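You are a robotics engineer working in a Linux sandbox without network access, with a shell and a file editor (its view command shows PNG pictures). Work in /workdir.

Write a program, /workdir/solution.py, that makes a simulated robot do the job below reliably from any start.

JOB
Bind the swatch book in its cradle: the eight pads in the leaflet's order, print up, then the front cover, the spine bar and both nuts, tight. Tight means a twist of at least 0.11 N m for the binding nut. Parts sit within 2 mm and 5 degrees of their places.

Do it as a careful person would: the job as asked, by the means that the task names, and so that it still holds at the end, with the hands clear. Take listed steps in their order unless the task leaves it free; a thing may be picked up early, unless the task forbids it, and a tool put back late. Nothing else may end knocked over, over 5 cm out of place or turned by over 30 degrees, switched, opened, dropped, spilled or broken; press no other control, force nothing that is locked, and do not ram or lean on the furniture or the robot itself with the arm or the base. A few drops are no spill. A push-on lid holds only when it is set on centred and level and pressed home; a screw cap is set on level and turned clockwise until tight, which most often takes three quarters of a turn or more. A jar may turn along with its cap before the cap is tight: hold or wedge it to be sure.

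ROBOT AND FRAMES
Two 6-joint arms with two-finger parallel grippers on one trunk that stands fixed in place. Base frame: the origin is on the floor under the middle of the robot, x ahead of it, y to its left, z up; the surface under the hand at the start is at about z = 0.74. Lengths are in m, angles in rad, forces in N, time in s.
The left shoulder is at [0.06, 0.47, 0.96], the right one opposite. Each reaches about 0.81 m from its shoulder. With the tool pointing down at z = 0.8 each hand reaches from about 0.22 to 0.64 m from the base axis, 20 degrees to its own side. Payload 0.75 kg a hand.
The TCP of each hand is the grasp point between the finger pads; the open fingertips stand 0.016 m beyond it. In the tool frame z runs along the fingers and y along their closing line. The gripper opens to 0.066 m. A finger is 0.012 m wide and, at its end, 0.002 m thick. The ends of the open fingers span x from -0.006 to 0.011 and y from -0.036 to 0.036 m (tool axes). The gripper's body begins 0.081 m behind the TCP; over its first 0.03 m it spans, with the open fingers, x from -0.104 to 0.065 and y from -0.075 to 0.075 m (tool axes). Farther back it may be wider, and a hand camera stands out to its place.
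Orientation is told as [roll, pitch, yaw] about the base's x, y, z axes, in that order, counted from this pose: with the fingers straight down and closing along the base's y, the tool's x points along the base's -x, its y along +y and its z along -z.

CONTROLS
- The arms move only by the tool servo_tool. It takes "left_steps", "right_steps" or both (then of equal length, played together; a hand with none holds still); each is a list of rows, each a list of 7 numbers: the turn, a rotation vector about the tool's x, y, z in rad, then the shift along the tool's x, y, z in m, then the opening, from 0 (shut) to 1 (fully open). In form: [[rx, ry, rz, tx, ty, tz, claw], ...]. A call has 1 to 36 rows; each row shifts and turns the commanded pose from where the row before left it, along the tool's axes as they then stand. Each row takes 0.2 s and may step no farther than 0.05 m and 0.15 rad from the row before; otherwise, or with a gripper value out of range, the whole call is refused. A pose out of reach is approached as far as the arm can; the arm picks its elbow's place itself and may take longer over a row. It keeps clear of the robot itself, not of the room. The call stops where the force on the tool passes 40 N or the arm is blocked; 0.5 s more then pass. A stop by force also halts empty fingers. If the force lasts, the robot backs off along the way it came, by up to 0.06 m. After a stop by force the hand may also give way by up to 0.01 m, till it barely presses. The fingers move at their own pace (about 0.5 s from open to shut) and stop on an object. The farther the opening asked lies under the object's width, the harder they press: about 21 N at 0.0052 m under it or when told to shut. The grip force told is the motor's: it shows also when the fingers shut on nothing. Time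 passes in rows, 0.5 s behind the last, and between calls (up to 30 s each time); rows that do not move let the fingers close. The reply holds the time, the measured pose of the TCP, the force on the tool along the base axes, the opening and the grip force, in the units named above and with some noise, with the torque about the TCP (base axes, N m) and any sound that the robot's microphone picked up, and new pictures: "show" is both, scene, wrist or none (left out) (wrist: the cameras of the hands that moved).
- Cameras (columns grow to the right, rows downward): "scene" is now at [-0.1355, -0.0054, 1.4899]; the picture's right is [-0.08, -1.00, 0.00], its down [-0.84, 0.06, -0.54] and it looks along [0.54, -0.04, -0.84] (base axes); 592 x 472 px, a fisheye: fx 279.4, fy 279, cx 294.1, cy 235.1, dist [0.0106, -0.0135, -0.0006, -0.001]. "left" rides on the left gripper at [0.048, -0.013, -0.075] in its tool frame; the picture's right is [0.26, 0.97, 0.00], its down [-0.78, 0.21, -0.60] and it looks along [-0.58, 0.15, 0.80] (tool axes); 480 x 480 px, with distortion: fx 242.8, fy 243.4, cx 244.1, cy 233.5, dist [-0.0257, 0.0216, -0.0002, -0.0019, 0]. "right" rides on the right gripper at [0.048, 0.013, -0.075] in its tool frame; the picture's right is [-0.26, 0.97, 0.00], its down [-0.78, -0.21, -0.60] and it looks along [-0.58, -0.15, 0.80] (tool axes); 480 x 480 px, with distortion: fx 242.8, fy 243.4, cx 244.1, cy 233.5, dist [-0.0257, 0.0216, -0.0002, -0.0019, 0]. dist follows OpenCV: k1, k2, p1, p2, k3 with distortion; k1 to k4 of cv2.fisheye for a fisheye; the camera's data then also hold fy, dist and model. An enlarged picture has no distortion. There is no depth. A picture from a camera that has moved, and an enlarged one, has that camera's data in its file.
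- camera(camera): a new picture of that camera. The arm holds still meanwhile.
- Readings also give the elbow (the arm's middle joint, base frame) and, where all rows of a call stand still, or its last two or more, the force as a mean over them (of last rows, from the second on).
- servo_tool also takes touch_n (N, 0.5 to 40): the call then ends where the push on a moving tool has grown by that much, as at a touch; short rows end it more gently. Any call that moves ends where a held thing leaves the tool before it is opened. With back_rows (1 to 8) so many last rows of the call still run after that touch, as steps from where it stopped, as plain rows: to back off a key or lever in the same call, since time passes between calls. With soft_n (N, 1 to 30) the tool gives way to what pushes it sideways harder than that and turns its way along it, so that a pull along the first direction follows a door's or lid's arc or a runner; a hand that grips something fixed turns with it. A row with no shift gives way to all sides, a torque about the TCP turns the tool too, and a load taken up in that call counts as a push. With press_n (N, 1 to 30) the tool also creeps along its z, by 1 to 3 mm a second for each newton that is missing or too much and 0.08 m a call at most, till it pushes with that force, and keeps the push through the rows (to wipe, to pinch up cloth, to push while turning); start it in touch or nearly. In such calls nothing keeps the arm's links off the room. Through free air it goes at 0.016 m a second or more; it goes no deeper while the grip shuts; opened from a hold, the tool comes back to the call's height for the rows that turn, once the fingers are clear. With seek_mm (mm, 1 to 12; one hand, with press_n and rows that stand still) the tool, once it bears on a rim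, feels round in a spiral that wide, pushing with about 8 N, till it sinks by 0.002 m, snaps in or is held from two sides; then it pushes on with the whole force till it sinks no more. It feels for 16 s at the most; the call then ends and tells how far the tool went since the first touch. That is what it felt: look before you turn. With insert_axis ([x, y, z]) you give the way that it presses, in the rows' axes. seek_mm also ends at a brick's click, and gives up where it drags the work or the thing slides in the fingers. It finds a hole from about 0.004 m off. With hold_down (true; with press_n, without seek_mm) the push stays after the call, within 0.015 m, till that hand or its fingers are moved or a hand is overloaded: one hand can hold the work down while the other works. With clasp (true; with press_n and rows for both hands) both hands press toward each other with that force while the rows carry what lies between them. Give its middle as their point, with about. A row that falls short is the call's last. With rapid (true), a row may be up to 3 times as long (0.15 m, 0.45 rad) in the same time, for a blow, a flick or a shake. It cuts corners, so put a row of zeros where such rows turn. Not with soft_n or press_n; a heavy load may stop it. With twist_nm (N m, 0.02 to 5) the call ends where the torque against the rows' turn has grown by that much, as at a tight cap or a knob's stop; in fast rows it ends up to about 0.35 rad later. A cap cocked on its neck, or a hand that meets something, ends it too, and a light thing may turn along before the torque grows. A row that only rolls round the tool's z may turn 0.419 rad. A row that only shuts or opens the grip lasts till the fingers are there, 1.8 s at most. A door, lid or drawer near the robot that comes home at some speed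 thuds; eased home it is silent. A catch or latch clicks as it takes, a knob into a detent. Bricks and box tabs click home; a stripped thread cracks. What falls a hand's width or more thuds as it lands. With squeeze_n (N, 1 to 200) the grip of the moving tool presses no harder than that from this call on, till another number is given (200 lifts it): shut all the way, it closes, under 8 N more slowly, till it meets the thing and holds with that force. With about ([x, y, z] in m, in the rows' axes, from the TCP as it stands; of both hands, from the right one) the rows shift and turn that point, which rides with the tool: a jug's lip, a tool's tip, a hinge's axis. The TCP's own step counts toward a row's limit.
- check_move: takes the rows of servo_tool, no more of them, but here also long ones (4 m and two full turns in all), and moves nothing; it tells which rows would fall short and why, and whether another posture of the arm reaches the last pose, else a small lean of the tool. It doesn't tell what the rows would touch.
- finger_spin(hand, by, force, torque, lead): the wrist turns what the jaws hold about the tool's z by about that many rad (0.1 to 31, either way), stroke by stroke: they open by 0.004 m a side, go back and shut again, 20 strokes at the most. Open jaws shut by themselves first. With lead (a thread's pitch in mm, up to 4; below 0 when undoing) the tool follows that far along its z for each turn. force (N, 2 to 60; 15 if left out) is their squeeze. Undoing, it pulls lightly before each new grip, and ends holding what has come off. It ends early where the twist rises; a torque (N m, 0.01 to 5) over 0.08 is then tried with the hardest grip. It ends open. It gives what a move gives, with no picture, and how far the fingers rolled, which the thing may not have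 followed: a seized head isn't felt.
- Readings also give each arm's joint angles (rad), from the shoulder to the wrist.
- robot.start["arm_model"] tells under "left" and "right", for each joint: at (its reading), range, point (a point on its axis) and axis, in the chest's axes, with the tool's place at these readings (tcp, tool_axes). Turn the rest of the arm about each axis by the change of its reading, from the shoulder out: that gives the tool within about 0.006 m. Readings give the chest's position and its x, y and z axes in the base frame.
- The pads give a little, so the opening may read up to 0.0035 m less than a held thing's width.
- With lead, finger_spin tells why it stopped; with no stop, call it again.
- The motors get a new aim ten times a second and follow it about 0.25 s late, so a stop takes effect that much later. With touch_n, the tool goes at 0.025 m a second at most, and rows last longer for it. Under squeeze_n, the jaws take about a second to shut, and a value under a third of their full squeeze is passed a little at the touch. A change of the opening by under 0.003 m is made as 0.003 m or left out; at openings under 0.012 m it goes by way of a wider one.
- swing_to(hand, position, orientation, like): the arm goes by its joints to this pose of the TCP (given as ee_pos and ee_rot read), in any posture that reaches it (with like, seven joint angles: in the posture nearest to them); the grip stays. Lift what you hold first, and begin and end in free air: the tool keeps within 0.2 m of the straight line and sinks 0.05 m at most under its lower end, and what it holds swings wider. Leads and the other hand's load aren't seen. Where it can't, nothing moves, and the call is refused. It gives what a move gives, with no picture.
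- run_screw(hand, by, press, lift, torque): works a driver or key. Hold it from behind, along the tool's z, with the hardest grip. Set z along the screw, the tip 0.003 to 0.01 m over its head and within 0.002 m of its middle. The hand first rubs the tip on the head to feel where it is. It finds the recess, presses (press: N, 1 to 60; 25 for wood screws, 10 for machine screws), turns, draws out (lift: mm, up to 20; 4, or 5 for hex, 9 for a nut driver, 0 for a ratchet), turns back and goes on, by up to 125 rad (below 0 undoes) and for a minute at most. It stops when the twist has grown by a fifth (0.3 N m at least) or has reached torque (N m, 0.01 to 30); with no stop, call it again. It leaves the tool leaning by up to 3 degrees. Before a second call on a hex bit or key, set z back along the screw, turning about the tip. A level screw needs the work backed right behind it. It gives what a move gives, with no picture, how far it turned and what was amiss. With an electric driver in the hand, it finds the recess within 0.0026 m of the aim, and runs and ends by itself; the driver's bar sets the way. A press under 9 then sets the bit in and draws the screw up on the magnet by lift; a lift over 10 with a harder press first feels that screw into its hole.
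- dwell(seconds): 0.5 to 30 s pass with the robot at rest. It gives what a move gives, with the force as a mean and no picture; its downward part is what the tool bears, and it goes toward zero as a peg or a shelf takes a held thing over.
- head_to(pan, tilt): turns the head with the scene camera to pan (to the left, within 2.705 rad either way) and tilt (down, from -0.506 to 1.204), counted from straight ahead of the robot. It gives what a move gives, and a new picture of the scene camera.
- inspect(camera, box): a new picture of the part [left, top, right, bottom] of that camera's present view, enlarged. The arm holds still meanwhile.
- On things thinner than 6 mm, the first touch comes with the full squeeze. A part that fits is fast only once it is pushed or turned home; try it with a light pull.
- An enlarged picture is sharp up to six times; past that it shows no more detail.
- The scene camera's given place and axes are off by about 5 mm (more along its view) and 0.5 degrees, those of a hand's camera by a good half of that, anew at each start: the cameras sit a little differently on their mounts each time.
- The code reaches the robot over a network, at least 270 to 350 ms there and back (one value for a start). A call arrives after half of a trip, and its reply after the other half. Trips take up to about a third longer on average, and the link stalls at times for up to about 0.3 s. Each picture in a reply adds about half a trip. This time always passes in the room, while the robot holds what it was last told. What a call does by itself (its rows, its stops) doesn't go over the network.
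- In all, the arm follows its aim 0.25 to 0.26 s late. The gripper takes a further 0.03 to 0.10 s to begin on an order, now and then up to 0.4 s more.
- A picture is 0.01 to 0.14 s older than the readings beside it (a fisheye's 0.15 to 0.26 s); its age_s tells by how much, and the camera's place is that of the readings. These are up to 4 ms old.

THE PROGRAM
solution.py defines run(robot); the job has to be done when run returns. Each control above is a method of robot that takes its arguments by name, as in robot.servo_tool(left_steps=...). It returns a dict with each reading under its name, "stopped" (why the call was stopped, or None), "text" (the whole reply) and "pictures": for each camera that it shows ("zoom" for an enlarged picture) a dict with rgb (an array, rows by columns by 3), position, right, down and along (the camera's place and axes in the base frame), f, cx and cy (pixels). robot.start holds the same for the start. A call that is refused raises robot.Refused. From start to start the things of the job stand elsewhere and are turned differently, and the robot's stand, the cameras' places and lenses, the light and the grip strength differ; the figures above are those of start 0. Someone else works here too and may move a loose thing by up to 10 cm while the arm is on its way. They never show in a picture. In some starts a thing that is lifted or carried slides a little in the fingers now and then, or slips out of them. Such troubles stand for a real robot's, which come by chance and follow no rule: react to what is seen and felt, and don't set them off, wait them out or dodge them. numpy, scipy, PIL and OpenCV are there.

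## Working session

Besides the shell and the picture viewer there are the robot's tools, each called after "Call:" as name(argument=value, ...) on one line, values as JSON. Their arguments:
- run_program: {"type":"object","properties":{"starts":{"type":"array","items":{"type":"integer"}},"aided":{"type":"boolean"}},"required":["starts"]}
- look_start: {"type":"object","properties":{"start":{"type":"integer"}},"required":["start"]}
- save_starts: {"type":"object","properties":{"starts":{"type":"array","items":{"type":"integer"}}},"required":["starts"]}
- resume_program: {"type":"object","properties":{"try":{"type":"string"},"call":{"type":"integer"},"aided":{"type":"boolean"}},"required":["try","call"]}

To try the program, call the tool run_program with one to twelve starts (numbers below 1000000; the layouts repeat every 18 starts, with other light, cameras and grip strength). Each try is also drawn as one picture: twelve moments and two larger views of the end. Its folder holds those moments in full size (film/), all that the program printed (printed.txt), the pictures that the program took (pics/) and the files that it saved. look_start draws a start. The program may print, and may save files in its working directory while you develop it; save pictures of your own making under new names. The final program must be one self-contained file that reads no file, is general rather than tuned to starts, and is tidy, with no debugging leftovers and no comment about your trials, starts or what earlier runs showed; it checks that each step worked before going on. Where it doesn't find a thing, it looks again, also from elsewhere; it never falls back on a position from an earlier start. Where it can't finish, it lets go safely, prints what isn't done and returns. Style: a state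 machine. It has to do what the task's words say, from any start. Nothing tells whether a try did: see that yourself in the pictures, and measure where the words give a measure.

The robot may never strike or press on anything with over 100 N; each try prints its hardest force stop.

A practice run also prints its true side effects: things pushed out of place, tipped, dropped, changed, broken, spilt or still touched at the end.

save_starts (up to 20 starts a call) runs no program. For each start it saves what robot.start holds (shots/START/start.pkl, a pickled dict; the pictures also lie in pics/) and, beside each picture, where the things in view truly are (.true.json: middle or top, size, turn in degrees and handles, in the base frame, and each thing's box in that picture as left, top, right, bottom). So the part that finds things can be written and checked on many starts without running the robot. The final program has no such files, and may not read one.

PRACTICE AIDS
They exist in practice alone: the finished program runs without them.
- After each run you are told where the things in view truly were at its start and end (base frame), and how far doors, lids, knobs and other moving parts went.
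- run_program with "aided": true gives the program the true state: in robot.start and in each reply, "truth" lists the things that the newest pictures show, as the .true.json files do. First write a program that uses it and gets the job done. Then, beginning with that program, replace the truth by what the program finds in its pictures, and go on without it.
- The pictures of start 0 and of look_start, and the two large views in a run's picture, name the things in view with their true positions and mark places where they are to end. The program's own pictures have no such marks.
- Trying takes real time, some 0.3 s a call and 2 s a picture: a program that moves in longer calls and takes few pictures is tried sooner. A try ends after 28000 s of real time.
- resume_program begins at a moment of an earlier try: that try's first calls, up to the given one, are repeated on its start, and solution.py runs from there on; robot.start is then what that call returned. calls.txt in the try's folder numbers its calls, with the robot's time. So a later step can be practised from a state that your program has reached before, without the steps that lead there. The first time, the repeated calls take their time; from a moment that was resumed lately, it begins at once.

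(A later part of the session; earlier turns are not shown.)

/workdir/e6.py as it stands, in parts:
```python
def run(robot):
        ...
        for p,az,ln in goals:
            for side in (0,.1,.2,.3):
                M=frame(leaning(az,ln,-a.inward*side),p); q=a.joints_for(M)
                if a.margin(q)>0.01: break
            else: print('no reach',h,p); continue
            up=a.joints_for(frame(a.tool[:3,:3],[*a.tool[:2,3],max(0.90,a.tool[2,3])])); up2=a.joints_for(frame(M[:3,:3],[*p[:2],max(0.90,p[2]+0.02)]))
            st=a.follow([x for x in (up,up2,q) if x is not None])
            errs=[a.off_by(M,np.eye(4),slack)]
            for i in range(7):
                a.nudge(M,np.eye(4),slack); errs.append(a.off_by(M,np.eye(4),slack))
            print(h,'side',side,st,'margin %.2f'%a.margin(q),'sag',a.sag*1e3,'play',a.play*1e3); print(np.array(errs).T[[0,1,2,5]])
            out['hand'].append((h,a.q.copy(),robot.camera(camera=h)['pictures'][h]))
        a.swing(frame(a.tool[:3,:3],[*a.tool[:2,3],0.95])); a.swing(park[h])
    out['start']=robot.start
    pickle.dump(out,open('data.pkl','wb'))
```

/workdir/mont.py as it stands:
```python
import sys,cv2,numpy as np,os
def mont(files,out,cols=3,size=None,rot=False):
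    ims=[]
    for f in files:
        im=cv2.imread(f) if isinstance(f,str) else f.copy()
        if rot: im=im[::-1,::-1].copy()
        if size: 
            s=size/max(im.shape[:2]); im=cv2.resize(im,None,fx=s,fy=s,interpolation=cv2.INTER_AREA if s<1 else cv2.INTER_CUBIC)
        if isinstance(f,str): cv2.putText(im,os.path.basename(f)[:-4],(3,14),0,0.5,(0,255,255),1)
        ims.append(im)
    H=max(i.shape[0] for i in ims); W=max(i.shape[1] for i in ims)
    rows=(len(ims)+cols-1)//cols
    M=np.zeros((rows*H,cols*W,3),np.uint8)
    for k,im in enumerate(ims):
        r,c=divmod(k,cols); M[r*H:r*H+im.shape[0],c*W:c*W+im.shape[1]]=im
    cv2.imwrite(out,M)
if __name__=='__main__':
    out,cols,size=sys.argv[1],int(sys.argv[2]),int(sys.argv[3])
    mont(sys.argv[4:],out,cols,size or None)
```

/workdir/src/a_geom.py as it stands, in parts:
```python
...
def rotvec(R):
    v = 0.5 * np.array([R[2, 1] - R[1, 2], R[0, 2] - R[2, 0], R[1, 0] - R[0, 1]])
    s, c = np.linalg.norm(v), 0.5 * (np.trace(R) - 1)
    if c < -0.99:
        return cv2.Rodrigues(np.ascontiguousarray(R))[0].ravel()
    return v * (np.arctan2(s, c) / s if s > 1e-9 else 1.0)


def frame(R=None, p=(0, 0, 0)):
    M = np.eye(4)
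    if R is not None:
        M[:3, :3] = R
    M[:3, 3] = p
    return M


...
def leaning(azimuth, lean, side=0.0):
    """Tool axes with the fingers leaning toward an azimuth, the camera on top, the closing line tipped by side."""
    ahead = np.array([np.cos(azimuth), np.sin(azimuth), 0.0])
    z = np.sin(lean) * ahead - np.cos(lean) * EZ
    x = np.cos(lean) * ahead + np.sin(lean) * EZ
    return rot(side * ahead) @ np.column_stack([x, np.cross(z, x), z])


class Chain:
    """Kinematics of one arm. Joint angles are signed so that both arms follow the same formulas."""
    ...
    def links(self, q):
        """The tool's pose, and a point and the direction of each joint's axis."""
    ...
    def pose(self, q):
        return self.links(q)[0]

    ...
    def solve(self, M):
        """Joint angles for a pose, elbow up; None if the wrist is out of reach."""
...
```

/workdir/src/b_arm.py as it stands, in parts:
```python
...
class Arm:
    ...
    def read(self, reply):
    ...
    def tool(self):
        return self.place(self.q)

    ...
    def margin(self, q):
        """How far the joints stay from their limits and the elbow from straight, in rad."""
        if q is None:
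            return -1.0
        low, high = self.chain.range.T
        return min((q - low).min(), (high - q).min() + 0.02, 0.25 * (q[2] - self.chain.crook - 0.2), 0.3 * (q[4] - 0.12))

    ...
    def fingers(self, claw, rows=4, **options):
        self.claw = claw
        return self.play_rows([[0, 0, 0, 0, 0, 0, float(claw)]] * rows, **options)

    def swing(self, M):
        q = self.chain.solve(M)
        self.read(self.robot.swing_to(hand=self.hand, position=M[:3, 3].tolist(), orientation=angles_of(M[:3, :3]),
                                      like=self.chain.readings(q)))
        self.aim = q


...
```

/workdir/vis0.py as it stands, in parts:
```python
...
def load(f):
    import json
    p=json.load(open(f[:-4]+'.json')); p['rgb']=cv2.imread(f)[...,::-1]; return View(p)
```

```bash
cd /workdir && cat runs/011_start9/printed.txt
```

```text
left side 0 None margin 0.18 sag [ 0.33 12.81  7.99  2.01 -1.03 -4.69] play [ 1.72 12.45  6.    2.17  2.36  2.03]
[[-1.41  0.3  -1.45 -3.04  1.15  1.93  0.22 -1.72]
 [-1.04 -1.19 -0.73  2.37 -0.35 -0.76 -0.14  2.2 ]
 [-3.71  0.41  0.72 -0.31  0.7   0.73  0.4  -0.53]
 [ 0.24  0.01  0.08 -0.95  0.57  1.26  0.53 -0.6 ]]
left side 0 None margin 0.19 sag [ 0.66 20.73  7.26  2.55 -1.28  5.2 ] play [ 1.79 14.99  6.02  2.74  2.67  2.32]
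[[ 3.35  0.81  0.68  0.87  1.51  0.48 -0.03 -0.04]
 [-2.97 -1.96  0.17 -0.1  -1.75 -1.75  0.6   0.81]
 [ 2.79  4.72  2.98 -0.26  0.44  0.45 -0.46 -0.55]
 [ 1.53 -0.81 -0.04  0.01  0.18  0.16  0.01  0.41]]
left side 0 None margin 0.14 sag [ 2.1  18.58  2.61 -5.89 -0.9  11.5 ] play [ 2.51 15.94  6.05  3.23  2.87  2.9 ]
[[-5.11  0.89  0.23  0.03 -1.39 -1.02 -0.54 -0.55]
 [ 3.07  0.63  1.86  1.56 -0.21 -0.44 -0.71 -0.48]
 [-3.28  0.7   0.26  0.19 -0.08 -0.15 -0.15 -0.23]
 [-0.7   0.63  0.29  0.22 -0.38  0.14  0.1  -0.19]]
left side 0 None margin 0.22 sag [ 0.87 17.52  8.36  3.3  -1.25 -0.2 ] play [ 2.69 15.99  6.04  3.5   2.76  3.03]
[[ 6.45  0.71  3.23 -0.41 -0.42 -0.4  -0.42 -0.48]
 [-3.8  -0.24  0.37 -0.98 -0.96 -0.79 -0.78 -0.55]
 [ 1.93  1.04  0.95  0.38  0.29  0.29  0.2   0.11]
 [ 0.24 -0.52 -0.29 -0.57 -0.53 -0.51 -0.5  -0.49]]
left side 0 None margin 0.15 sag [-0.76 17.9   8.91  0.36  3.19  5.05] play [ 2.72 15.98  6.04  3.17  2.79  2.89]
[[ 3.32  3.18  1.63 -0.39 -0.15  2.    0.03 -0.58]
 [ 2.92 -1.07 -0.47  3.08  1.04 -2.24 -0.35  0.07]
 [-0.02  1.69  0.62 -0.77  0.12  0.85  0.24  0.04]
 [ 1.8   0.57 -0.38  0.85 -0.52  1.47 -0.6  -0.69]]
left side 0 None margin 0.16 sag [-0.96 21.53 14.79  1.97 -3.15  0.97] play [ 2.78 16.67  6.03  3.37  2.92  2.87]
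[[-2.45  1.54 -1.77 -0.24  0.21 -1.26 -1.88 -0.99]
 [-6.34 -0.25  1.61 -0.94 -1.77  0.49  0.71 -1.05]
 [ 5.74  2.35 -1.48 -0.77 -0.18 -2.46 -0.82 -0.71]
 [-1.78 -0.31 -0.17 -0.92  0.4  -0.57 -0.64  0.16]]
left side 0 None margin 0.15 sag [ 1.2  21.57 10.6  -0.15 -5.04  3.81] play [ 2.93 16.67  6.03  3.43  3.09  2.84]
[[-3.89 -0.88 -0.07 -0.34 -2.27 -0.96  0.21  1.03]
 [ 0.17 -4.53 -0.75 -1.05  0.79 -0.27  2.17  1.28]
 [-1.72  1.12 -0.39 -0.26  0.93  0.73 -0.48 -0.54]
 [ 0.29 -0.6  -0.16 -0.23 -0.49 -0.15 -0.2   0.14]]
left side 0 None margin 0.23 sag [ 1.96 20.21  9.34 -0.33 -0.78  6.79] play [ 2.95 16.7   6.03  3.42  3.24  2.78]
[[ 0.74 -0.12  0.2  -0.7  -0.04 -0.05 -0.04 -2.81]
 [ 0.51 -2.22 -0.99  0.47  0.02  0.02  0.22  0.14]
 [-2.16  0.52  0.25 -0.66 -0.55 -0.64 -0.83 -0.74]
 [ 1.44 -0.72 -0.79  0.57  0.1   0.1   0.15 -1.12]]
left side 0 None margin 0.02 sag [ 2.92 23.21 18.22  2.44 -3.23  7.03] play [ 2.97 17.14  5.79  3.44  3.18  2.64]
[[ 0.45  0.15 -0.63 -0.04  0.83  1.11 -0.79  2.35]
 [-1.07 -0.74 -1.96  0.19  0.11  0.64  0.18 -1.21]
 [ 1.63  4.77  3.23 -1.47 -1.66  5.04 -6.28  9.36]
 [-0.85 -0.07 -1.19 -0.21 -0.38 -0.57 -0.82  1.  ]]
left side 0 None margin 0.28 sag [ 0.41 18.21 11.41  1.3  -1.06 -1.44] play [ 3.19 17.38  6.08  3.41  3.25  2.47]
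[[-5.54 -2.57  0.7  -0.97  1.15  1.83 -0.76  0.27]
 [ 3.23 -0.54 -0.2   0.4   1.98  1.75  1.12 -0.69]
 [-4.75 -1.42 -0.33 -0.41 -1.27  0.59 -0.73  0.  ]
 [ 0.68 -0.93 -0.68 -0.63  1.3   0.85 -0.48 -0.8 ]]
left side 0 None margin 0.11 sag [ 1.67 16.24 12.86 -7.24 -0.04  9.35] play [ 3.21 15.8   6.06  3.38  3.12  2.52]
[[-0.78  2.7  -2.2  -0.95 -1.62 -0.45 -0.53 -0.75]
 [ 0.37 -0.27 -0.4  -1.02 -0.16 -1.57  1.32 -0.79]
 [ 0.13  1.35 -4.24  3.45 -3.49  3.03 -1.35 -1.26]
 [ 0.62  1.11 -0.37 -0.44 -1.23 -1.41  0.2  -0.01]]
right side 0 None margin 0.19 sag [ 2.1  18.37  0.2  -1.34  0.17 -3.05] play [ 2.18 11.33  6.35  1.75  2.22  2.  ]
[[-4.53  0.24  0.1  -0.51 -0.66 -0.66  1.2   0.11]
 [-2.82 -0.75 -2.3   0.86  0.87  0.87 -0.83 -2.02]
 [-3.09  0.56 -0.32 -0.05 -0.06 -0.06  0.72 -0.06]
 [-0.69 -0.32 -1.27 -0.16  0.15  0.15 -0.07  0.26]]
right side 0 None margin 0.12 sag [ 0.88 14.7   0.85  2.28  0.51 -4.39] play [ 2.4  11.45  6.34  2.93  2.41  2.66]
[[-2.62 -3.15  0.94  0.8  -0.34 -0.74  0.36  1.13]
 [ 3.6   1.42 -0.57 -1.11 -1.34 -0.62  0.92  1.5 ]
 [-1.33 -0.14 -0.25 -0.47 -0.53 -0.34  0.33  0.54]
 [ 1.71  0.81 -0.16 -0.56  0.01  0.75  0.09 -0.44]]
right side 0 None margin 0.24 sag [ 1.55 15.65 12.01 -3.31 -1.93  1.03] play [ 2.56 11.45  6.98  2.67  2.21  2.58]
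[[ 4.8   3.89  2.09 -2.96  1.97  2.1  -2.86 -1.85]
 [ 4.78  2.35  1.   -1.   -1.66  1.12 -0.62  2.7 ]
 [ 5.05  2.21  0.8  -0.22 -0.49  0.26 -0.59  0.52]
 [ 0.98  0.39 -0.72 -0.18 -1.   -0.68  0.17  0.57]]
right side 0 None margin 0.15 sag [ 2.1  17.36  6.93  3.31 -2.5  -2.64] play [ 2.8  11.45  7.91  2.29  2.31  2.48]
[[-4.69  0.71  0.11 -0.16 -0.18 -0.67 -0.87 -2.56]
 [-6.57  0.11 -0.42 -0.6  -1.32 -1.41  1.89 -0.05]
 [-1.74  0.62  0.23  0.08 -0.28 -0.45  0.06 -0.59]
 [-0.84  0.77 -0.29 -0.38 -0.48 -0.75 -0.61  0.96]]
right side 0 None margin 0.15 sag [ 0.61 16.56  5.76 -4.2   0.35  3.46] play [ 2.86 11.45  7.99  2.32  2.61  2.51]
[[-0.9  -0.71 -1.   -0.83 -0.83 -0.62 -0.62 -1.39]
 [ 3.14  2.36 -0.1  -0.47 -0.47 -0.49 -0.31  2.96]
 [-0.35  0.16 -0.55 -0.74 -0.74 -0.73 -0.63  0.56]
 [-0.56  1.08 -0.19 -0.07 -0.07 -0.15 -0.14  1.88]]
right side 0 None margin 0.18 sag [ 1.05 20.95 10.14  1.27 -2.77 -0.41] play [ 3.03 13.1   7.88  2.33  2.54  2.27]
[[-1.47  0.87  0.48  1.48 -1.81 -0.85 -0.88 -2.  ]
 [ 4.68  0.68  1.27 -2.67  0.03  0.57  0.56  0.64]
 [ 3.07  2.12  2.03  0.43  0.02  0.2   0.11  0.1 ]
 [ 0.74 -0.95  0.67  0.1   0.41  0.3   0.31  0.44]]
right side 0 None margin 0.28 sag [-1.21 21.12  5.26 -3.51  3.54 -0.33] play [ 3.23 13.04  7.92  2.42  2.9   2.3 ]
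[[-0.29 -2.83 -1.53 -1.36 -1.19 -1.19  3.51  0.12]
 [ 0.96  3.36 -0.71 -0.73 -0.74 -0.74  1.16  0.1 ]
 [-1.73 -0.04 -0.55 -0.55 -0.54 -0.54 -0.54 -0.81]
 [-1.45  0.35  0.4   0.36  0.33  0.33 -1.41 -0.12]]
right side 0 None margin 0.28 sag [-1.21 21.77  3.92 -1.26 -1.22  0.44] play [ 3.23 12.96  7.93  2.38  2.96  2.12]
[[-0.67 -0.71 -0.39 -0.   -1.05 -0.51 -0.52  0.47]
 [-0.86  0.48 -1.47 -0.43 -0.49 -0.2  -0.21  0.17]
 [-0.29  0.81  0.18  0.19  0.41  0.21  0.12  0.49]
 [-0.09  1.1  -0.37  0.3  -0.02 -0.08 -0.08 -0.16]]
right side 0 None margin 0.27 sag [-0.19 19.01  6.4  -3.94  2.88 -0.64] play [ 3.32 13.08  7.93  2.43  2.99  2.02]
[[ 2.87  2.09  1.07 -0.29 -0.13  0.25  0.83  0.84]
 [ 0.57  1.98  1.24 -2.89  0.    1.23 -0.22 -0.21]
 [-1.    0.43  0.39 -0.73 -0.43  0.27 -0.14 -0.22]
 [-1.79  0.5   0.03  0.82 -0.34 -0.28 -0.8  -0.6 ]]
right side 0 None margin 0.18 sag [-0.73 16.26 10.11  2.58  0.65 -5.8 ] play [ 3.18 13.13  7.92  2.45  2.88  2.06]
[[-0.07  2.    0.35 -1.74 -0.46 -0.46 -0.69 -0.22]
 [ 1.27 -1.92  0.66  1.1   1.02  0.84  0.63  0.74]
 [-0.59  0.58  0.08 -0.23  0.07 -0.11 -0.39 -0.47]
 [ 1.37 -0.8  -0.22  0.41  1.15 -0.05 -0.08 -0.22]]
right side 0 None margin 0.05 sag [-0.97 17.05  7.14 -3.59  0.37  3.49] play [ 3.14 13.12  7.92  2.86  2.99  2.9 ]
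[[-2.34  0.88  1.1   1.14 -1.14 -3.03  0.27  0.41]
 [-1.52 -0.95 -0.77  0.76  0.48 -2.15 -1.78  1.23]
 [-0.73  0.61  0.6   1.11  0.48 -0.82 -0.09  1.01]
 [ 0.83 -1.38 -0.08 -0.47 -0.78  1.64 -0.51 -0.36]]
```

```bash
cd /workdir && cat > an10.py <<'EOF'
import sys,pickle,itertools; exec(open('src/a_geom.py').read())
np.set_printoptions(precision=2,suppress=True,linewidth=200)
st=pickle.load(open('shots/9/start.pkl','rb')); K=Chain(st,'left')
e=np.eye(6)
def seq(f):
    L=pickle.load(open(f,'rb')); S=[]
    for tag,t,qc,q,qr,P,F,M in L:
        if tag in('dwell','start','swing'): continue
        path=[qc]
        if tag.startswith('kick'): path=[qc+.008*e[1],qc]
        if tag.startswith('k1'): path=[qc-.026*e[1],qc]
        if tag.startswith('k5'): path=[qc-.05*e[5],qc]
        S.append(([K.pose(p*K.sign) for p in path],qc*K.sign,qr*K.sign))
    return L[0][2]*K.sign,S
runs=[seq('runs/008_start9/log.pkl'),seq('runs/009_start9/log.pkl')]
def ik(q,X,tp,tr,w,lam):
    for i in range(40):
        M,P,A=K.links(q); ep=X[:3,3]-M[:3,3]; er=rotvec(X[:3,:3]@M[:3,:3].T)
        if np.linalg.norm(ep)<tp and np.linalg.norm(er)<tr: break
        J=np.vstack([np.cross(A,M[:3,3]-P).T,w*A.T]); q=q+J.T@np.linalg.solve(J@J.T+lam**2*np.eye(6),np.r_[ep,w*er])
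    return q
res=[]
for tp,tr,w,lam in itertools.product((.0005,.001,.002),(.005,.01,.02),(.1,.3,1),(.01,.05,.12)):
    Pd=[];Ob=[]
    for q0,S in runs:
        q=q0.copy(); p=[];o=[]
        for Xs,qc,qr in S:
            for X in Xs: q=ik(q,X,tp,tr,w,lam)
            p.append(q-qc); o.append(qr-qc)
        Pd+=list(np.diff(p,axis=0)); Ob+=list(np.diff(o,axis=0))
    Pd=np.array(Pd);Ob=np.array(Ob); cc=np.array([np.corrcoef(Pd[:,j],Ob[:,j])[0,1] for j in range(6)])
    res.append((round(cc[2:].mean(),2),tp,tr,w,lam,cc,Pd.std(0)*1e3))
for r in sorted(res,key=lambda r:-r[0])[:8]: print(r)
print(Ob.std(0)*1e3)
EOF
time python3 an10.py
```

```text
(np.float64(0.08), 0.001, 0.01, 1, 0.05, array([-0.1 , -0.  ,  0.06, -0.  ,  0.07,  0.19]), array([0.23, 0.11, 0.76, 0.03, 0.59, 0.82]))
(np.float64(0.08), 0.002, 0.005, 0.3, 0.12, array([-0.02,  0.15,  0.08,  0.01,  0.07,  0.15]), array([0.33, 0.77, 0.81, 0.21, 0.54, 0.56]))
(np.float64(0.07), 0.0005, 0.005, 0.3, 0.12, array([-0.19,  0.12,  0.07, -0.01,  0.09,  0.14]), array([0.17, 0.15, 0.27, 0.16, 0.39, 0.53]))
(np.float64(0.07), 0.0005, 0.01, 0.3, 0.12, array([-0.22,  0.12,  0.07, -0.06,  0.09,  0.2 ]), array([0.17, 0.16, 0.28, 0.19, 0.39, 0.72]))
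(np.float64(0.07), 0.001, 0.01, 0.1, 0.01, array([-0.1 , -0.01,  0.04, -0.01,  0.07,  0.18]), array([0.23, 0.07, 0.77, 0.03, 0.59, 0.83]))
(np.float64(0.07), 0.001, 0.01, 0.3, 0.01, array([-0.1 , -0.  ,  0.03, -0.01,  0.06,  0.18]), array([0.23, 0.07, 0.78, 0.01, 0.59, 0.84]))
(np.float64(0.07), 0.001, 0.01, 0.3, 0.05, array([-0.1 , -0.  ,  0.06, -0.02,  0.07,  0.18]), array([0.24, 0.12, 0.76, 0.1 , 0.59, 0.81]))
(np.float64(0.07), 0.001, 0.01, 1, 0.01, array([-0.1 , -0.  ,  0.03, -0.  ,  0.06,  0.18]), array([0.23, 0.07, 0.78, 0.02, 0.59, 0.84]))
[0.58 1.47 3.36 1.63 3.13 3.54]
real	0m4.710s
user	0m4.770s
sys	0m0.028s
```

```bash
cd /workdir && python3 - <<'EOF'
s=open('e6.py').read()
s=s.replace("for i in range(7):","for i in range(1):")
s=s.replace("""            print(h,'side',side,st,'margin %.2f'%a.margin(q),'sag',a.sag*1e3,'play',a.play*1e3); print(np.array(errs).T[[0,1,2,5]])\n""","")
s=s.replace("""        a.swing(frame(a.tool[:3,:3],[*a.tool[:2,3],0.95])); a.swing(park[h])
""","""        a.swing(frame(a.tool[:3,:3],[*a.tool[:2,3],0.95]))
        a.swing(frame(leaning(a.inward*np.pi/2,0.65),[c[0]-0.08,c[1]-a.inward*0.36,0.85]))
        for cl in (1,.7,.4,.15,1):
            a.fingers(cl); out.setdefault('fing',[]).append((h,a.width,robot.camera(camera=h)['pictures'][h]))
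        a.swing(park[h])
""")
open('e6.py','w').write(s)
EOF
cat src/a_geom.py src/b_arm.py src/c_view.py e6.py > solution.py
```

```text
(no output)
```

Call:
run_program(starts=[2,3,6,11,16,5], aided=true)

```text
start 2: the program ran to its end; ended at 166 s after 100 calls; force stops 0; side effects: none; picture: runs/012_start2/film.png
truly, at the start (base frame, m): purple swatch pad middle [0.539, -0.192, 0.76], turned -83.0 degrees; blue swatch pad middle [0.46, 0.294, 0.76], turned -85.0 degrees; green swatch pad middle [0.627, 0.307, 0.76], turned -85.0 degrees; yellow swatch pad middle [0.372, -0.212, 0.76], turned -83.0 degrees; orange swatch pad middle [0.376, 0.287, 0.76], turned -85.0 degrees; red swatch pad middle [0.622, -0.183, 0.76], turned -83.0 degrees; pink swatch pad middle [0.543, 0.3, 0.76], turned -85.0 degrees; white swatch pad middle [0.455, -0.202, 0.76], turned -83.0 degrees; front cover middle [0.398, 0.113, 0.759], turned -105.0 degrees; spine bar middle [0.48, 0.091, 0.759], turned -105.0 degrees; binding nut middle [0.483, -0.313, 0.746], turned 104.0 degrees; binding nut middle [0.582, -0.341, 0.746], turned 117.0 degrees; cover rest middle [0.437, 0.103, 0.749], turned -105.0 degrees; pad rest middle [0.497, -0.197, 0.749], turned -83.0 degrees; back cover middle [0.568, 0.04, 0.791], turned -90.0 degrees; pad rest middle [0.502, 0.297, 0.749], turned -85.0 degrees
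truly, at the end (base frame, m): purple swatch pad middle [0.539, -0.192, 0.76], turned -83.0 degrees; blue swatch pad middle [0.46, 0.294, 0.76], turned -85.0 degrees; green swatch pad middle [0.627, 0.307, 0.76], turned -85.0 degrees; yellow swatch pad middle [0.372, -0.212, 0.76], turned -83.0 degrees; orange swatch pad middle [0.376, 0.287, 0.76], turned -85.0 degrees; red swatch pad middle [0.622, -0.183, 0.76], turned -83.0 degrees; pink swatch pad middle [0.543, 0.3, 0.76], turned -85.0 degrees; white swatch pad middle [0.455, -0.202, 0.76], turned -83.0 degrees; front cover middle [0.398, 0.113, 0.759], turned -105.0 degrees; spine bar middle [0.48, 0.091, 0.759], turned -105.0 degrees; binding nut middle [0.483, -0.313, 0.746], turned 104.0 degrees; binding nut middle [0.582, -0.341, 0.746], turned 117.0 degrees; pad rest middle [0.502, 0.297, 0.749], turned -85.0 degrees; pad rest middle [0.497, -0.197, 0.749], turned -83.0 degrees; yellow t-shirt middle [0.558, 0.708, 0.753], its own corners (two of the hem, then the upper outer ends) [[0.352, 0.842, 0.742], [0.491, 0.543, 0.744], [0.585, 0.583, 0.741], [0.696, 0.928, 0.742]], the middle of its top edge [0.686, 0.637, 0.742], 58% lying open; cover rest middle [0.437, 0.103, 0.749], turned -105.0 degrees

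start 3: the program crashed; ended at 7 s after 3 calls; force stops 0; side effects: none; picture: runs/012_start3/film.png
truly, at the start (base frame, m): purple swatch pad middle [0.573, -0.142, 0.76], turned -84.0 degrees; blue swatch pad middle [0.506, 0.298, 0.76], turned -67.0 degrees; green swatch pad middle [0.661, 0.362, 0.76], turned -67.0 degrees; yellow swatch pad middle [0.406, -0.161, 0.76], turned -84.0 degrees; orange swatch pad middle [0.429, 0.265, 0.76], turned -67.0 degrees; red swatch pad middle [0.656, -0.133, 0.76], turned -84.0 degrees; pink swatch pad middle [0.584, 0.33, 0.76], turned -67.0 degrees; white swatch pad middle [0.489, -0.152, 0.76], turned -84.0 degrees; front cover middle [0.42, 0.072, 0.759], turned -79.0 degrees; spine bar middle [0.504, 0.088, 0.759], turned -79.0 degrees; cover rest middle [0.46, 0.08, 0.749], turned -79.0 degrees
truly, at the end (base frame, m): purple swatch pad middle [0.573, -0.142, 0.76], turned -84.0 degrees; blue swatch pad middle [0.506, 0.298, 0.76], turned -67.0 degrees; green swatch pad middle [0.661, 0.362, 0.76], turned -67.0 degrees; yellow swatch pad middle [0.406, -0.161, 0.76], turned -84.0 degrees; orange swatch pad middle [0.429, 0.265, 0.76], turned -67.0 degrees; red swatch pad middle [0.656, -0.133, 0.76], turned -84.0 degrees; pink swatch pad middle [0.584, 0.33, 0.76], turned -67.0 degrees; white swatch pad middle [0.489, -0.152, 0.76], turned -84.0 degrees; front cover middle [0.42, 0.072, 0.759], turned -79.0 degrees; spine bar middle [0.504, 0.088, 0.759], turned -79.0 degrees; binding nut middle [0.534, -0.265, 0.746], turned 121.0 degrees; pad rest middle [0.545, 0.314, 0.749], turned -67.0 degrees; pad rest middle [0.531, -0.147, 0.749], turned -84.0 degrees; cover rest middle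 [0.46, 0.08, 0.749], turned -79.0 degrees; yellow t-shirt middle [0.608, 0.758, 0.753], its own corners (two of the hem, then the upper outer ends) [[0.402, 0.892, 0.742], [0.541, 0.593, 0.744], [0.635, 0.633, 0.741], [0.746, 0.978, 0.742]], the middle of its top edge [0.736, 0.687, 0.742], 58% lying open
Traceback (most recent call last):
  File "solution.py", line 398, in run
    if 'back cover' not in tr: tr['back cover']=[{'centre':np.array(tr['leaflet'][0]['centre'])-[.229,.026,.082]}]
                                                                    ~~^^^^^^^^^^^
KeyError: 'leaflet'

start 6: the program ran to its end; ended at 140 s after 91 calls; force stops 0; side effects: none; picture: runs/012_start6/film.png
truly, at the start (base frame, m): purple swatch pad middle [0.558, -0.328, 0.76], turned -99.0 degrees; blue swatch pad middle [0.47, 0.118, 0.76], turned -62.0 degrees; green swatch pad middle [0.619, 0.196, 0.76], turned -62.0 degrees; yellow swatch pad middle [0.392, -0.301, 0.76], turned -99.0 degrees; orange swatch pad middle [0.396, 0.08, 0.76], turned -62.0 degrees; red swatch pad middle [0.641, -0.341, 0.76], turned -99.0 degrees; pink swatch pad middle [0.545, 0.157, 0.76], turned -62.0 degrees; white swatch pad middle [0.475, -0.315, 0.76], turned -99.0 degrees; front cover middle [0.363, -0.109, 0.759], turned -78.0 degrees; spine bar middle [0.446, -0.091, 0.759], turned -78.0 degrees; binding nut middle [0.491, -0.444, 0.746], turned 60.0 degrees; binding nut middle [0.587, -0.451, 0.746], turned -156.0 degrees; cover rest middle [0.402, -0.1, 0.749], turned -78.0 degrees; pad rest middle [0.508, 0.138, 0.749], turned -62.0 degrees; pad rest middle [0.517, -0.321, 0.749], turned -99.0 degrees; back cover middle [0.568, -0.11, 0.791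], turned -90.0 degrees
truly, at the end (base frame, m): purple swatch pad middle [0.558, -0.328, 0.76], turned -99.0 degrees; blue swatch pad middle [0.47, 0.118, 0.76], turned -62.0 degrees; green swatch pad middle [0.619, 0.196, 0.76], turned -62.0 degrees; yellow swatch pad middle [0.392, -0.301, 0.76], turned -99.0 degrees; orange swatch pad middle [0.396, 0.08, 0.76], turned -62.0 degrees; red swatch pad middle [0.641, -0.341, 0.76], turned -99.0 degrees; pink swatch pad middle [0.545, 0.157, 0.76], turned -62.0 degrees; white swatch pad middle [0.475, -0.315, 0.76], turned -99.0 degrees; front cover middle [0.363, -0.109, 0.759], turned -78.0 degrees; spine bar middle [0.446, -0.091, 0.759], turned -78.0 degrees; binding nut middle [0.491, -0.444, 0.746], turned 60.0 degrees; binding nut middle [0.587, -0.451, 0.746], turned -156.0 degrees; pad rest middle [0.517, -0.321, 0.749], turned -99.0 degrees; yellow t-shirt middle [0.558, 0.558, 0.753], its own corners (two of the hem, then the upper outer ends) [[0.352, 0.692, 0.742], [0.491, 0.393, 0.744], [0.585, 0.433, 0.741], [0.696, 0.778, 0.742]], the middle of its top edge [0.686, 0.487, 0.742], 58% lying open; pad rest middle [0.508, 0.138, 0.749], turned -62.0 degrees; cover rest middle [0.402, -0.1, 0.749], turned -78.0 degrees
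no reach left [ 0.57 -0.06  0.87]
no reach left [0.49 0.01 0.87]
no reach left [ 0.51 -0.03  0.92]

start 11: the program ran to its end; ended at 134 s after 88 calls; force stops 0; side effects: none; picture: runs/012_start11/film.png
truly, at the start (base frame, m): purple swatch pad middle [0.594, -0.266, 0.76], turned -82.0 degrees; blue swatch pad middle [0.492, 0.187, 0.76], turned -114.0 degrees; green swatch pad middle [0.645, 0.118, 0.76], turned -114.0 degrees; yellow swatch pad middle [0.427, -0.288, 0.76], turned -82.0 degrees; orange swatch pad middle [0.415, 0.221, 0.76], turned -114.0 degrees; red swatch pad middle [0.677, -0.255, 0.76], turned -82.0 degrees; pink swatch pad middle [0.569, 0.153, 0.76], turned -114.0 degrees; white swatch pad middle [0.51, -0.277, 0.76], turned -82.0 degrees; front cover middle [0.437, -0.061, 0.759], turned -111.0 degrees; spine bar middle [0.517, -0.091, 0.759], turned -111.0 degrees; binding nut middle [0.565, -0.443, 0.746], turned 104.0 degrees; binding nut middle [0.673, -0.383, 0.746], turned -9.0 degrees; pad rest middle [0.552, -0.272, 0.749], turned -82.0 degrees; pad rest middle [0.53, 0.17, 0.749], turned -114.0 degrees; cover rest middle [0.475, -0.075, 0.749], turned -111.0 degrees; back cover middle [0.618, -0.06, 0.791], turned -90.0 degrees
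truly, at the end (base frame, m): purple swatch pad middle [0.594, -0.266, 0.76], turned -82.0 degrees; blue swatch pad middle [0.492, 0.187, 0.76], turned -114.0 degrees; green swatch pad middle [0.645, 0.118, 0.76], turned -114.0 degrees; yellow swatch pad middle [0.427, -0.288, 0.76], turned -82.0 degrees; orange swatch pad middle [0.415, 0.221, 0.76], turned -114.0 degrees; red swatch pad middle [0.677, -0.255, 0.76], turned -82.0 degrees; pink swatch pad middle [0.569, 0.153, 0.76], turned -114.0 degrees; white swatch pad middle [0.51, -0.277, 0.76], turned -82.0 degrees; front cover middle [0.437, -0.061, 0.759], turned -111.0 degrees; spine bar middle [0.517, -0.091, 0.759], turned -111.0 degrees; binding nut middle [0.565, -0.443, 0.746], turned 104.0 degrees; pad rest middle [0.552, -0.272, 0.749], turned -82.0 degrees; yellow t-shirt middle [0.608, 0.608, 0.753], its own corners (two of the hem, then the upper outer ends) [[0.402, 0.742, 0.742], [0.541, 0.443, 0.744], [0.635, 0.483, 0.741], [0.746, 0.828, 0.742]], the middle of its top edge [0.736, 0.537, 0.742], 58% lying open; pad rest middle [0.53, 0.17, 0.749], turned -114.0 degrees
no reach left [0.65 0.15 0.81]
no reach left [ 0.62 -0.01  0.87]
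no reach left [0.54 0.06 0.87]
no reach left [0.56 0.02 0.92]

start 16: the program ran to its end; ended at 150 s after 97 calls; force stops 0; side effects: none; picture: runs/012_start16/film.png
truly, at the start (base frame, m): purple swatch pad middle [0.554, -0.133, 0.76], turned -93.0 degrees; blue swatch pad middle [0.448, 0.33, 0.76], turned -85.0 degrees; green swatch pad middle [0.615, 0.345, 0.76], turned -85.0 degrees; yellow swatch pad middle [0.386, -0.125, 0.76], turned -93.0 degrees; orange swatch pad middle [0.364, 0.323, 0.76], turned -85.0 degrees; red swatch pad middle [0.637, -0.137, 0.76], turned -93.0 degrees; pink swatch pad middle [0.532, 0.337, 0.76], turned -85.0 degrees; white swatch pad middle [0.47, -0.129, 0.76], turned -93.0 degrees; front cover middle [0.397, 0.055, 0.759], turned -57.0 degrees; spine bar middle [0.468, 0.101, 0.759], turned -57.0 degrees; binding nut middle [0.446, -0.282, 0.746], turned -138.0 degrees; binding nut middle [0.644, -0.261, 0.746], turned 53.0 degrees; pad rest middle [0.512, -0.131, 0.749], turned -93.0 degrees; cover rest middle [0.43, 0.077, 0.749], turned -57.0 degrees; back cover middle [0.568, 0.09, 0.791], turned -90.0 degrees; pad rest middle [0.49, 0.334, 0.749], turned -85.0 degrees
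truly, at the end (base frame, m): purple swatch pad middle [0.554, -0.133, 0.76], turned -93.0 degrees; blue swatch pad middle [0.448, 0.33, 0.76], turned -85.0 degrees; green swatch pad middle [0.615, 0.345, 0.76], turned -85.0 degrees; yellow swatch pad middle [0.386, -0.125, 0.76], turned -93.0 degrees; orange swatch pad middle [0.364, 0.323, 0.76], turned -85.0 degrees; red swatch pad middle [0.637, -0.137, 0.76], turned -93.0 degrees; pink swatch pad middle [0.532, 0.337, 0.76], turned -85.0 degrees; white swatch pad middle [0.47, -0.129, 0.76], turned -93.0 degrees; front cover middle [0.397, 0.055, 0.759], turned -57.0 degrees; spine bar middle [0.468, 0.101, 0.759], turned -57.0 degrees; binding nut middle [0.446, -0.282, 0.746], turned -138.0 degrees; pad rest middle [0.49, 0.334, 0.749], turned -85.0 degrees; pad rest middle [0.512, -0.131, 0.749], turned -93.0 degrees; yellow t-shirt middle [0.558, 0.758, 0.753], its own corners (two of the hem, then the upper outer ends) [[0.351, 0.892, 0.742], [0.491, 0.593, 0.744], [0.585, 0.633, 0.741], [0.696, 0.978, 0.742]], the middle of its top edge [0.686, 0.687, 0.742], 58% lying open; cover rest middle [0.43, 0.077, 0.749], turned -57.0 degrees
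no reach right [0.57 0.04 0.87]

start 5: the program ran to its end; ended at 158 s after 100 calls; force stops 0; side effects: none; picture: runs/012_start5/film.png
truly, at the start (base frame, m): purple swatch pad middle [0.54, -0.221, 0.76], turned -82.0 degrees; blue swatch pad middle [0.455, 0.221, 0.76], turned -94.0 degrees; green swatch pad middle [0.622, 0.209, 0.76], turned -94.0 degrees; yellow swatch pad middle [0.374, -0.245, 0.76], turned -82.0 degrees; orange swatch pad middle [0.371, 0.226, 0.76], turned -94.0 degrees; red swatch pad middle [0.623, -0.209, 0.76], turned -82.0 degrees; pink swatch pad middle [0.538, 0.215, 0.76], turned -94.0 degrees; white swatch pad middle [0.457, -0.233, 0.76], turned -82.0 degrees; front cover middle [0.409, -0.029, 0.759], turned -97.0 degrees; spine bar middle [0.493, -0.039, 0.759], turned -97.0 degrees; binding nut middle [0.411, -0.376, 0.746], turned 95.0 degrees; binding nut middle [0.474, -0.351, 0.746], turned 112.0 degrees; cover rest middle [0.449, -0.034, 0.749], turned -97.0 degrees; pad rest middle [0.498, -0.227, 0.749], turned -82.0 degrees; pad rest middle [0.496, 0.218, 0.749], turned -94.0 degrees; back cover middle [0.568, -0.01, 0.791], turned -90.0 degrees
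truly, at the end (base frame, m): purple swatch pad middle [0.54, -0.221, 0.76], turned -82.0 degrees; blue swatch pad middle [0.455, 0.221, 0.76], turned -94.0 degrees; green swatch pad middle [0.622, 0.209, 0.76], turned -94.0 degrees; yellow swatch pad middle [0.374, -0.245, 0.76], turned -82.0 degrees; orange swatch pad middle [0.371, 0.226, 0.76], turned -94.0 degrees; red swatch pad middle [0.623, -0.209, 0.76], turned -82.0 degrees; pink swatch pad middle [0.538, 0.215, 0.76], turned -94.0 degrees; white swatch pad middle [0.457, -0.233, 0.76], turned -82.0 degrees; front cover middle [0.409, -0.029, 0.759], turned -97.0 degrees; spine bar middle [0.493, -0.039, 0.759], turned -97.0 degrees; binding nut middle [0.411, -0.376, 0.746], turned 95.0 degrees; binding nut middle [0.474, -0.351, 0.746], turned 112.0 degrees; pad rest middle [0.498, -0.227, 0.749], turned -82.0 degrees; pad rest middle [0.496, 0.218, 0.749], turned -94.0 degrees; yellow t-shirt middle [0.558, 0.658, 0.753], its own corners (two of the hem, then the upper outer ends) [[0.352, 0.792, 0.742], [0.491, 0.493, 0.744], [0.585, 0.533, 0.741], [0.696, 0.878, 0.742]], the middle of its top edge [0.686, 0.587, 0.742], 58% lying open
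```

```bash
cd /workdir && python3 mont.py tmp/a.png 5 390 $(for s in 2 6 11 16; do for k in 4 5 6 7 8; do echo runs/012_start$s/pics/00${k}_zoom.png; done; done)
```

```text
(no output)
```

View /workdir/tmp/a.png

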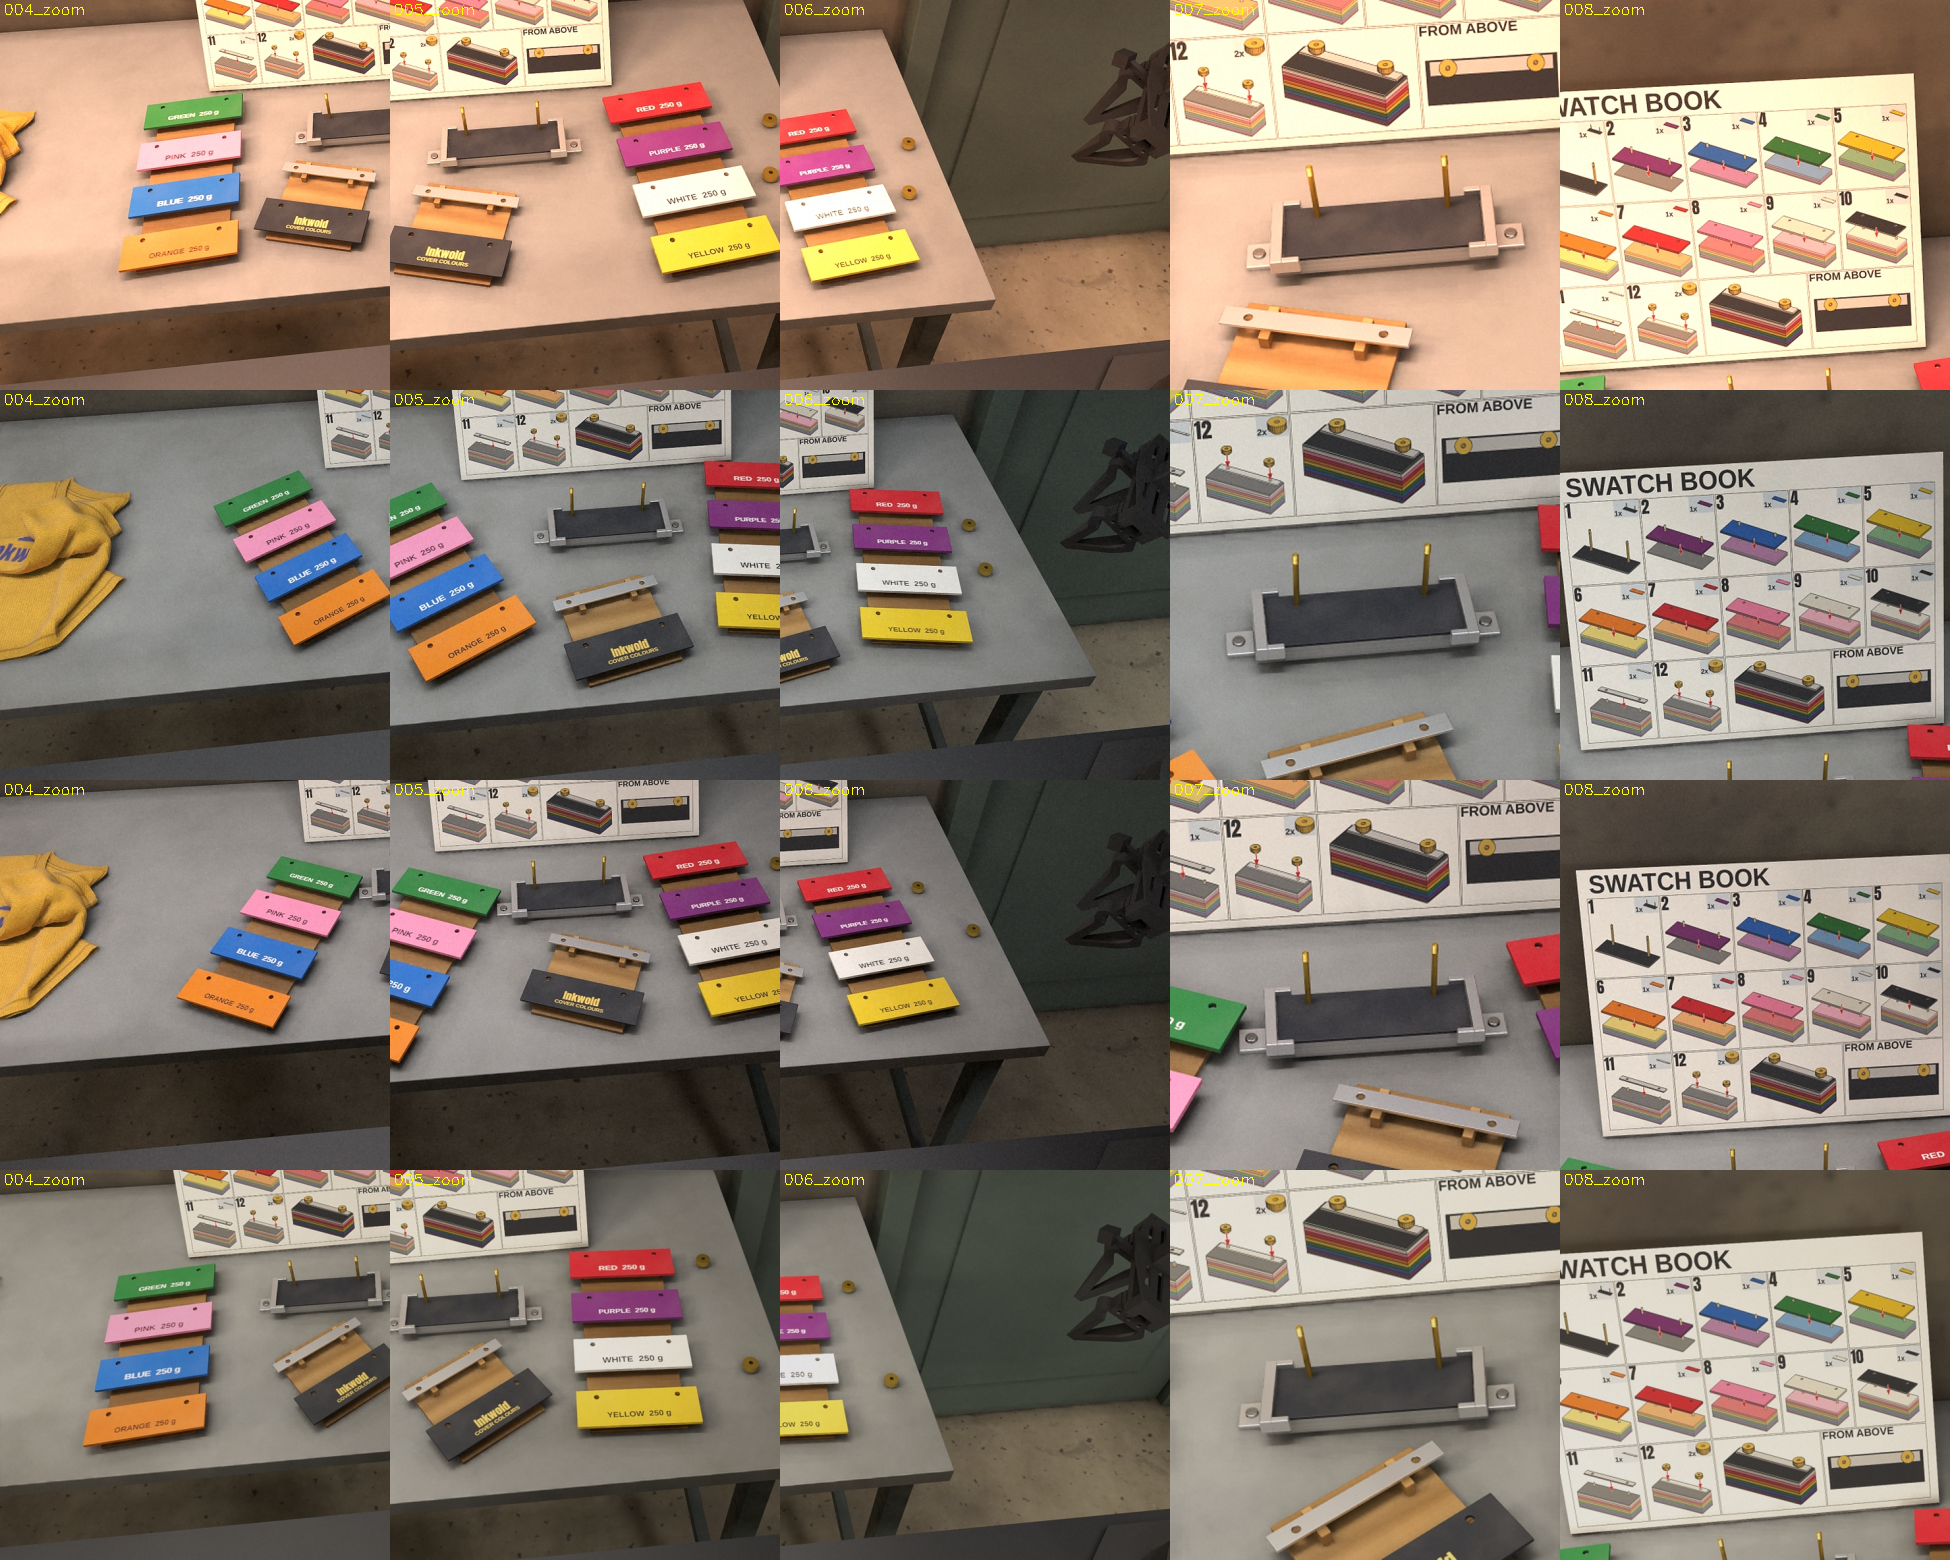

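View /workdir/runs/012_start5/pics/007_zoom.png

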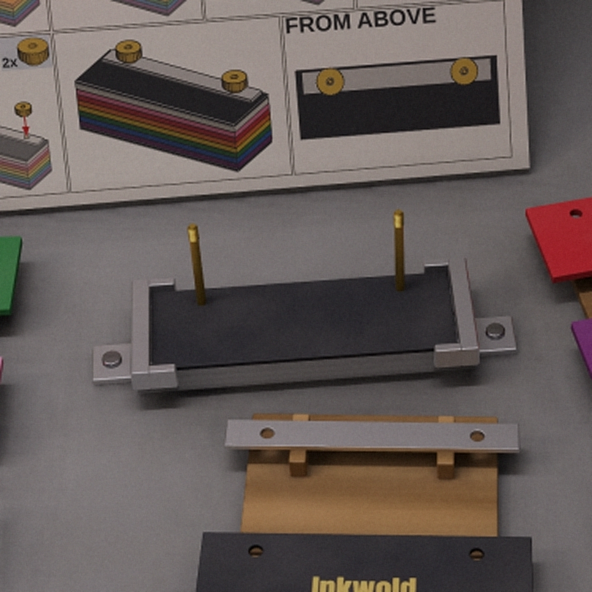

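```bash
cd /workdir && python3 - <<'EOF'
import pickle,cv2,numpy as np
from mont import mont
ims=[]
for s in (2,6,11,16,5):
    d=pickle.load(open('runs/012_start%d/data.pkl'%s,'rb'))
    H=d['hand']; L=[x for x in H if x[0]=='left']; R=[x for x in H if x[0]=='right']
    ims+=[L[1][2]['rgb'][...,::-1],R[5][2]['rgb'][...,::-1],d['fing'][1][2]['rgb'][...,::-1],d['fing'][6][2]['rgb'][...,::-1]]
ims=[ims[4*r+c] for c in range(4) for r in range(5)]
mont(ims,'tmp/a.png',5,360)
EOF
```

```text
(no output)
```

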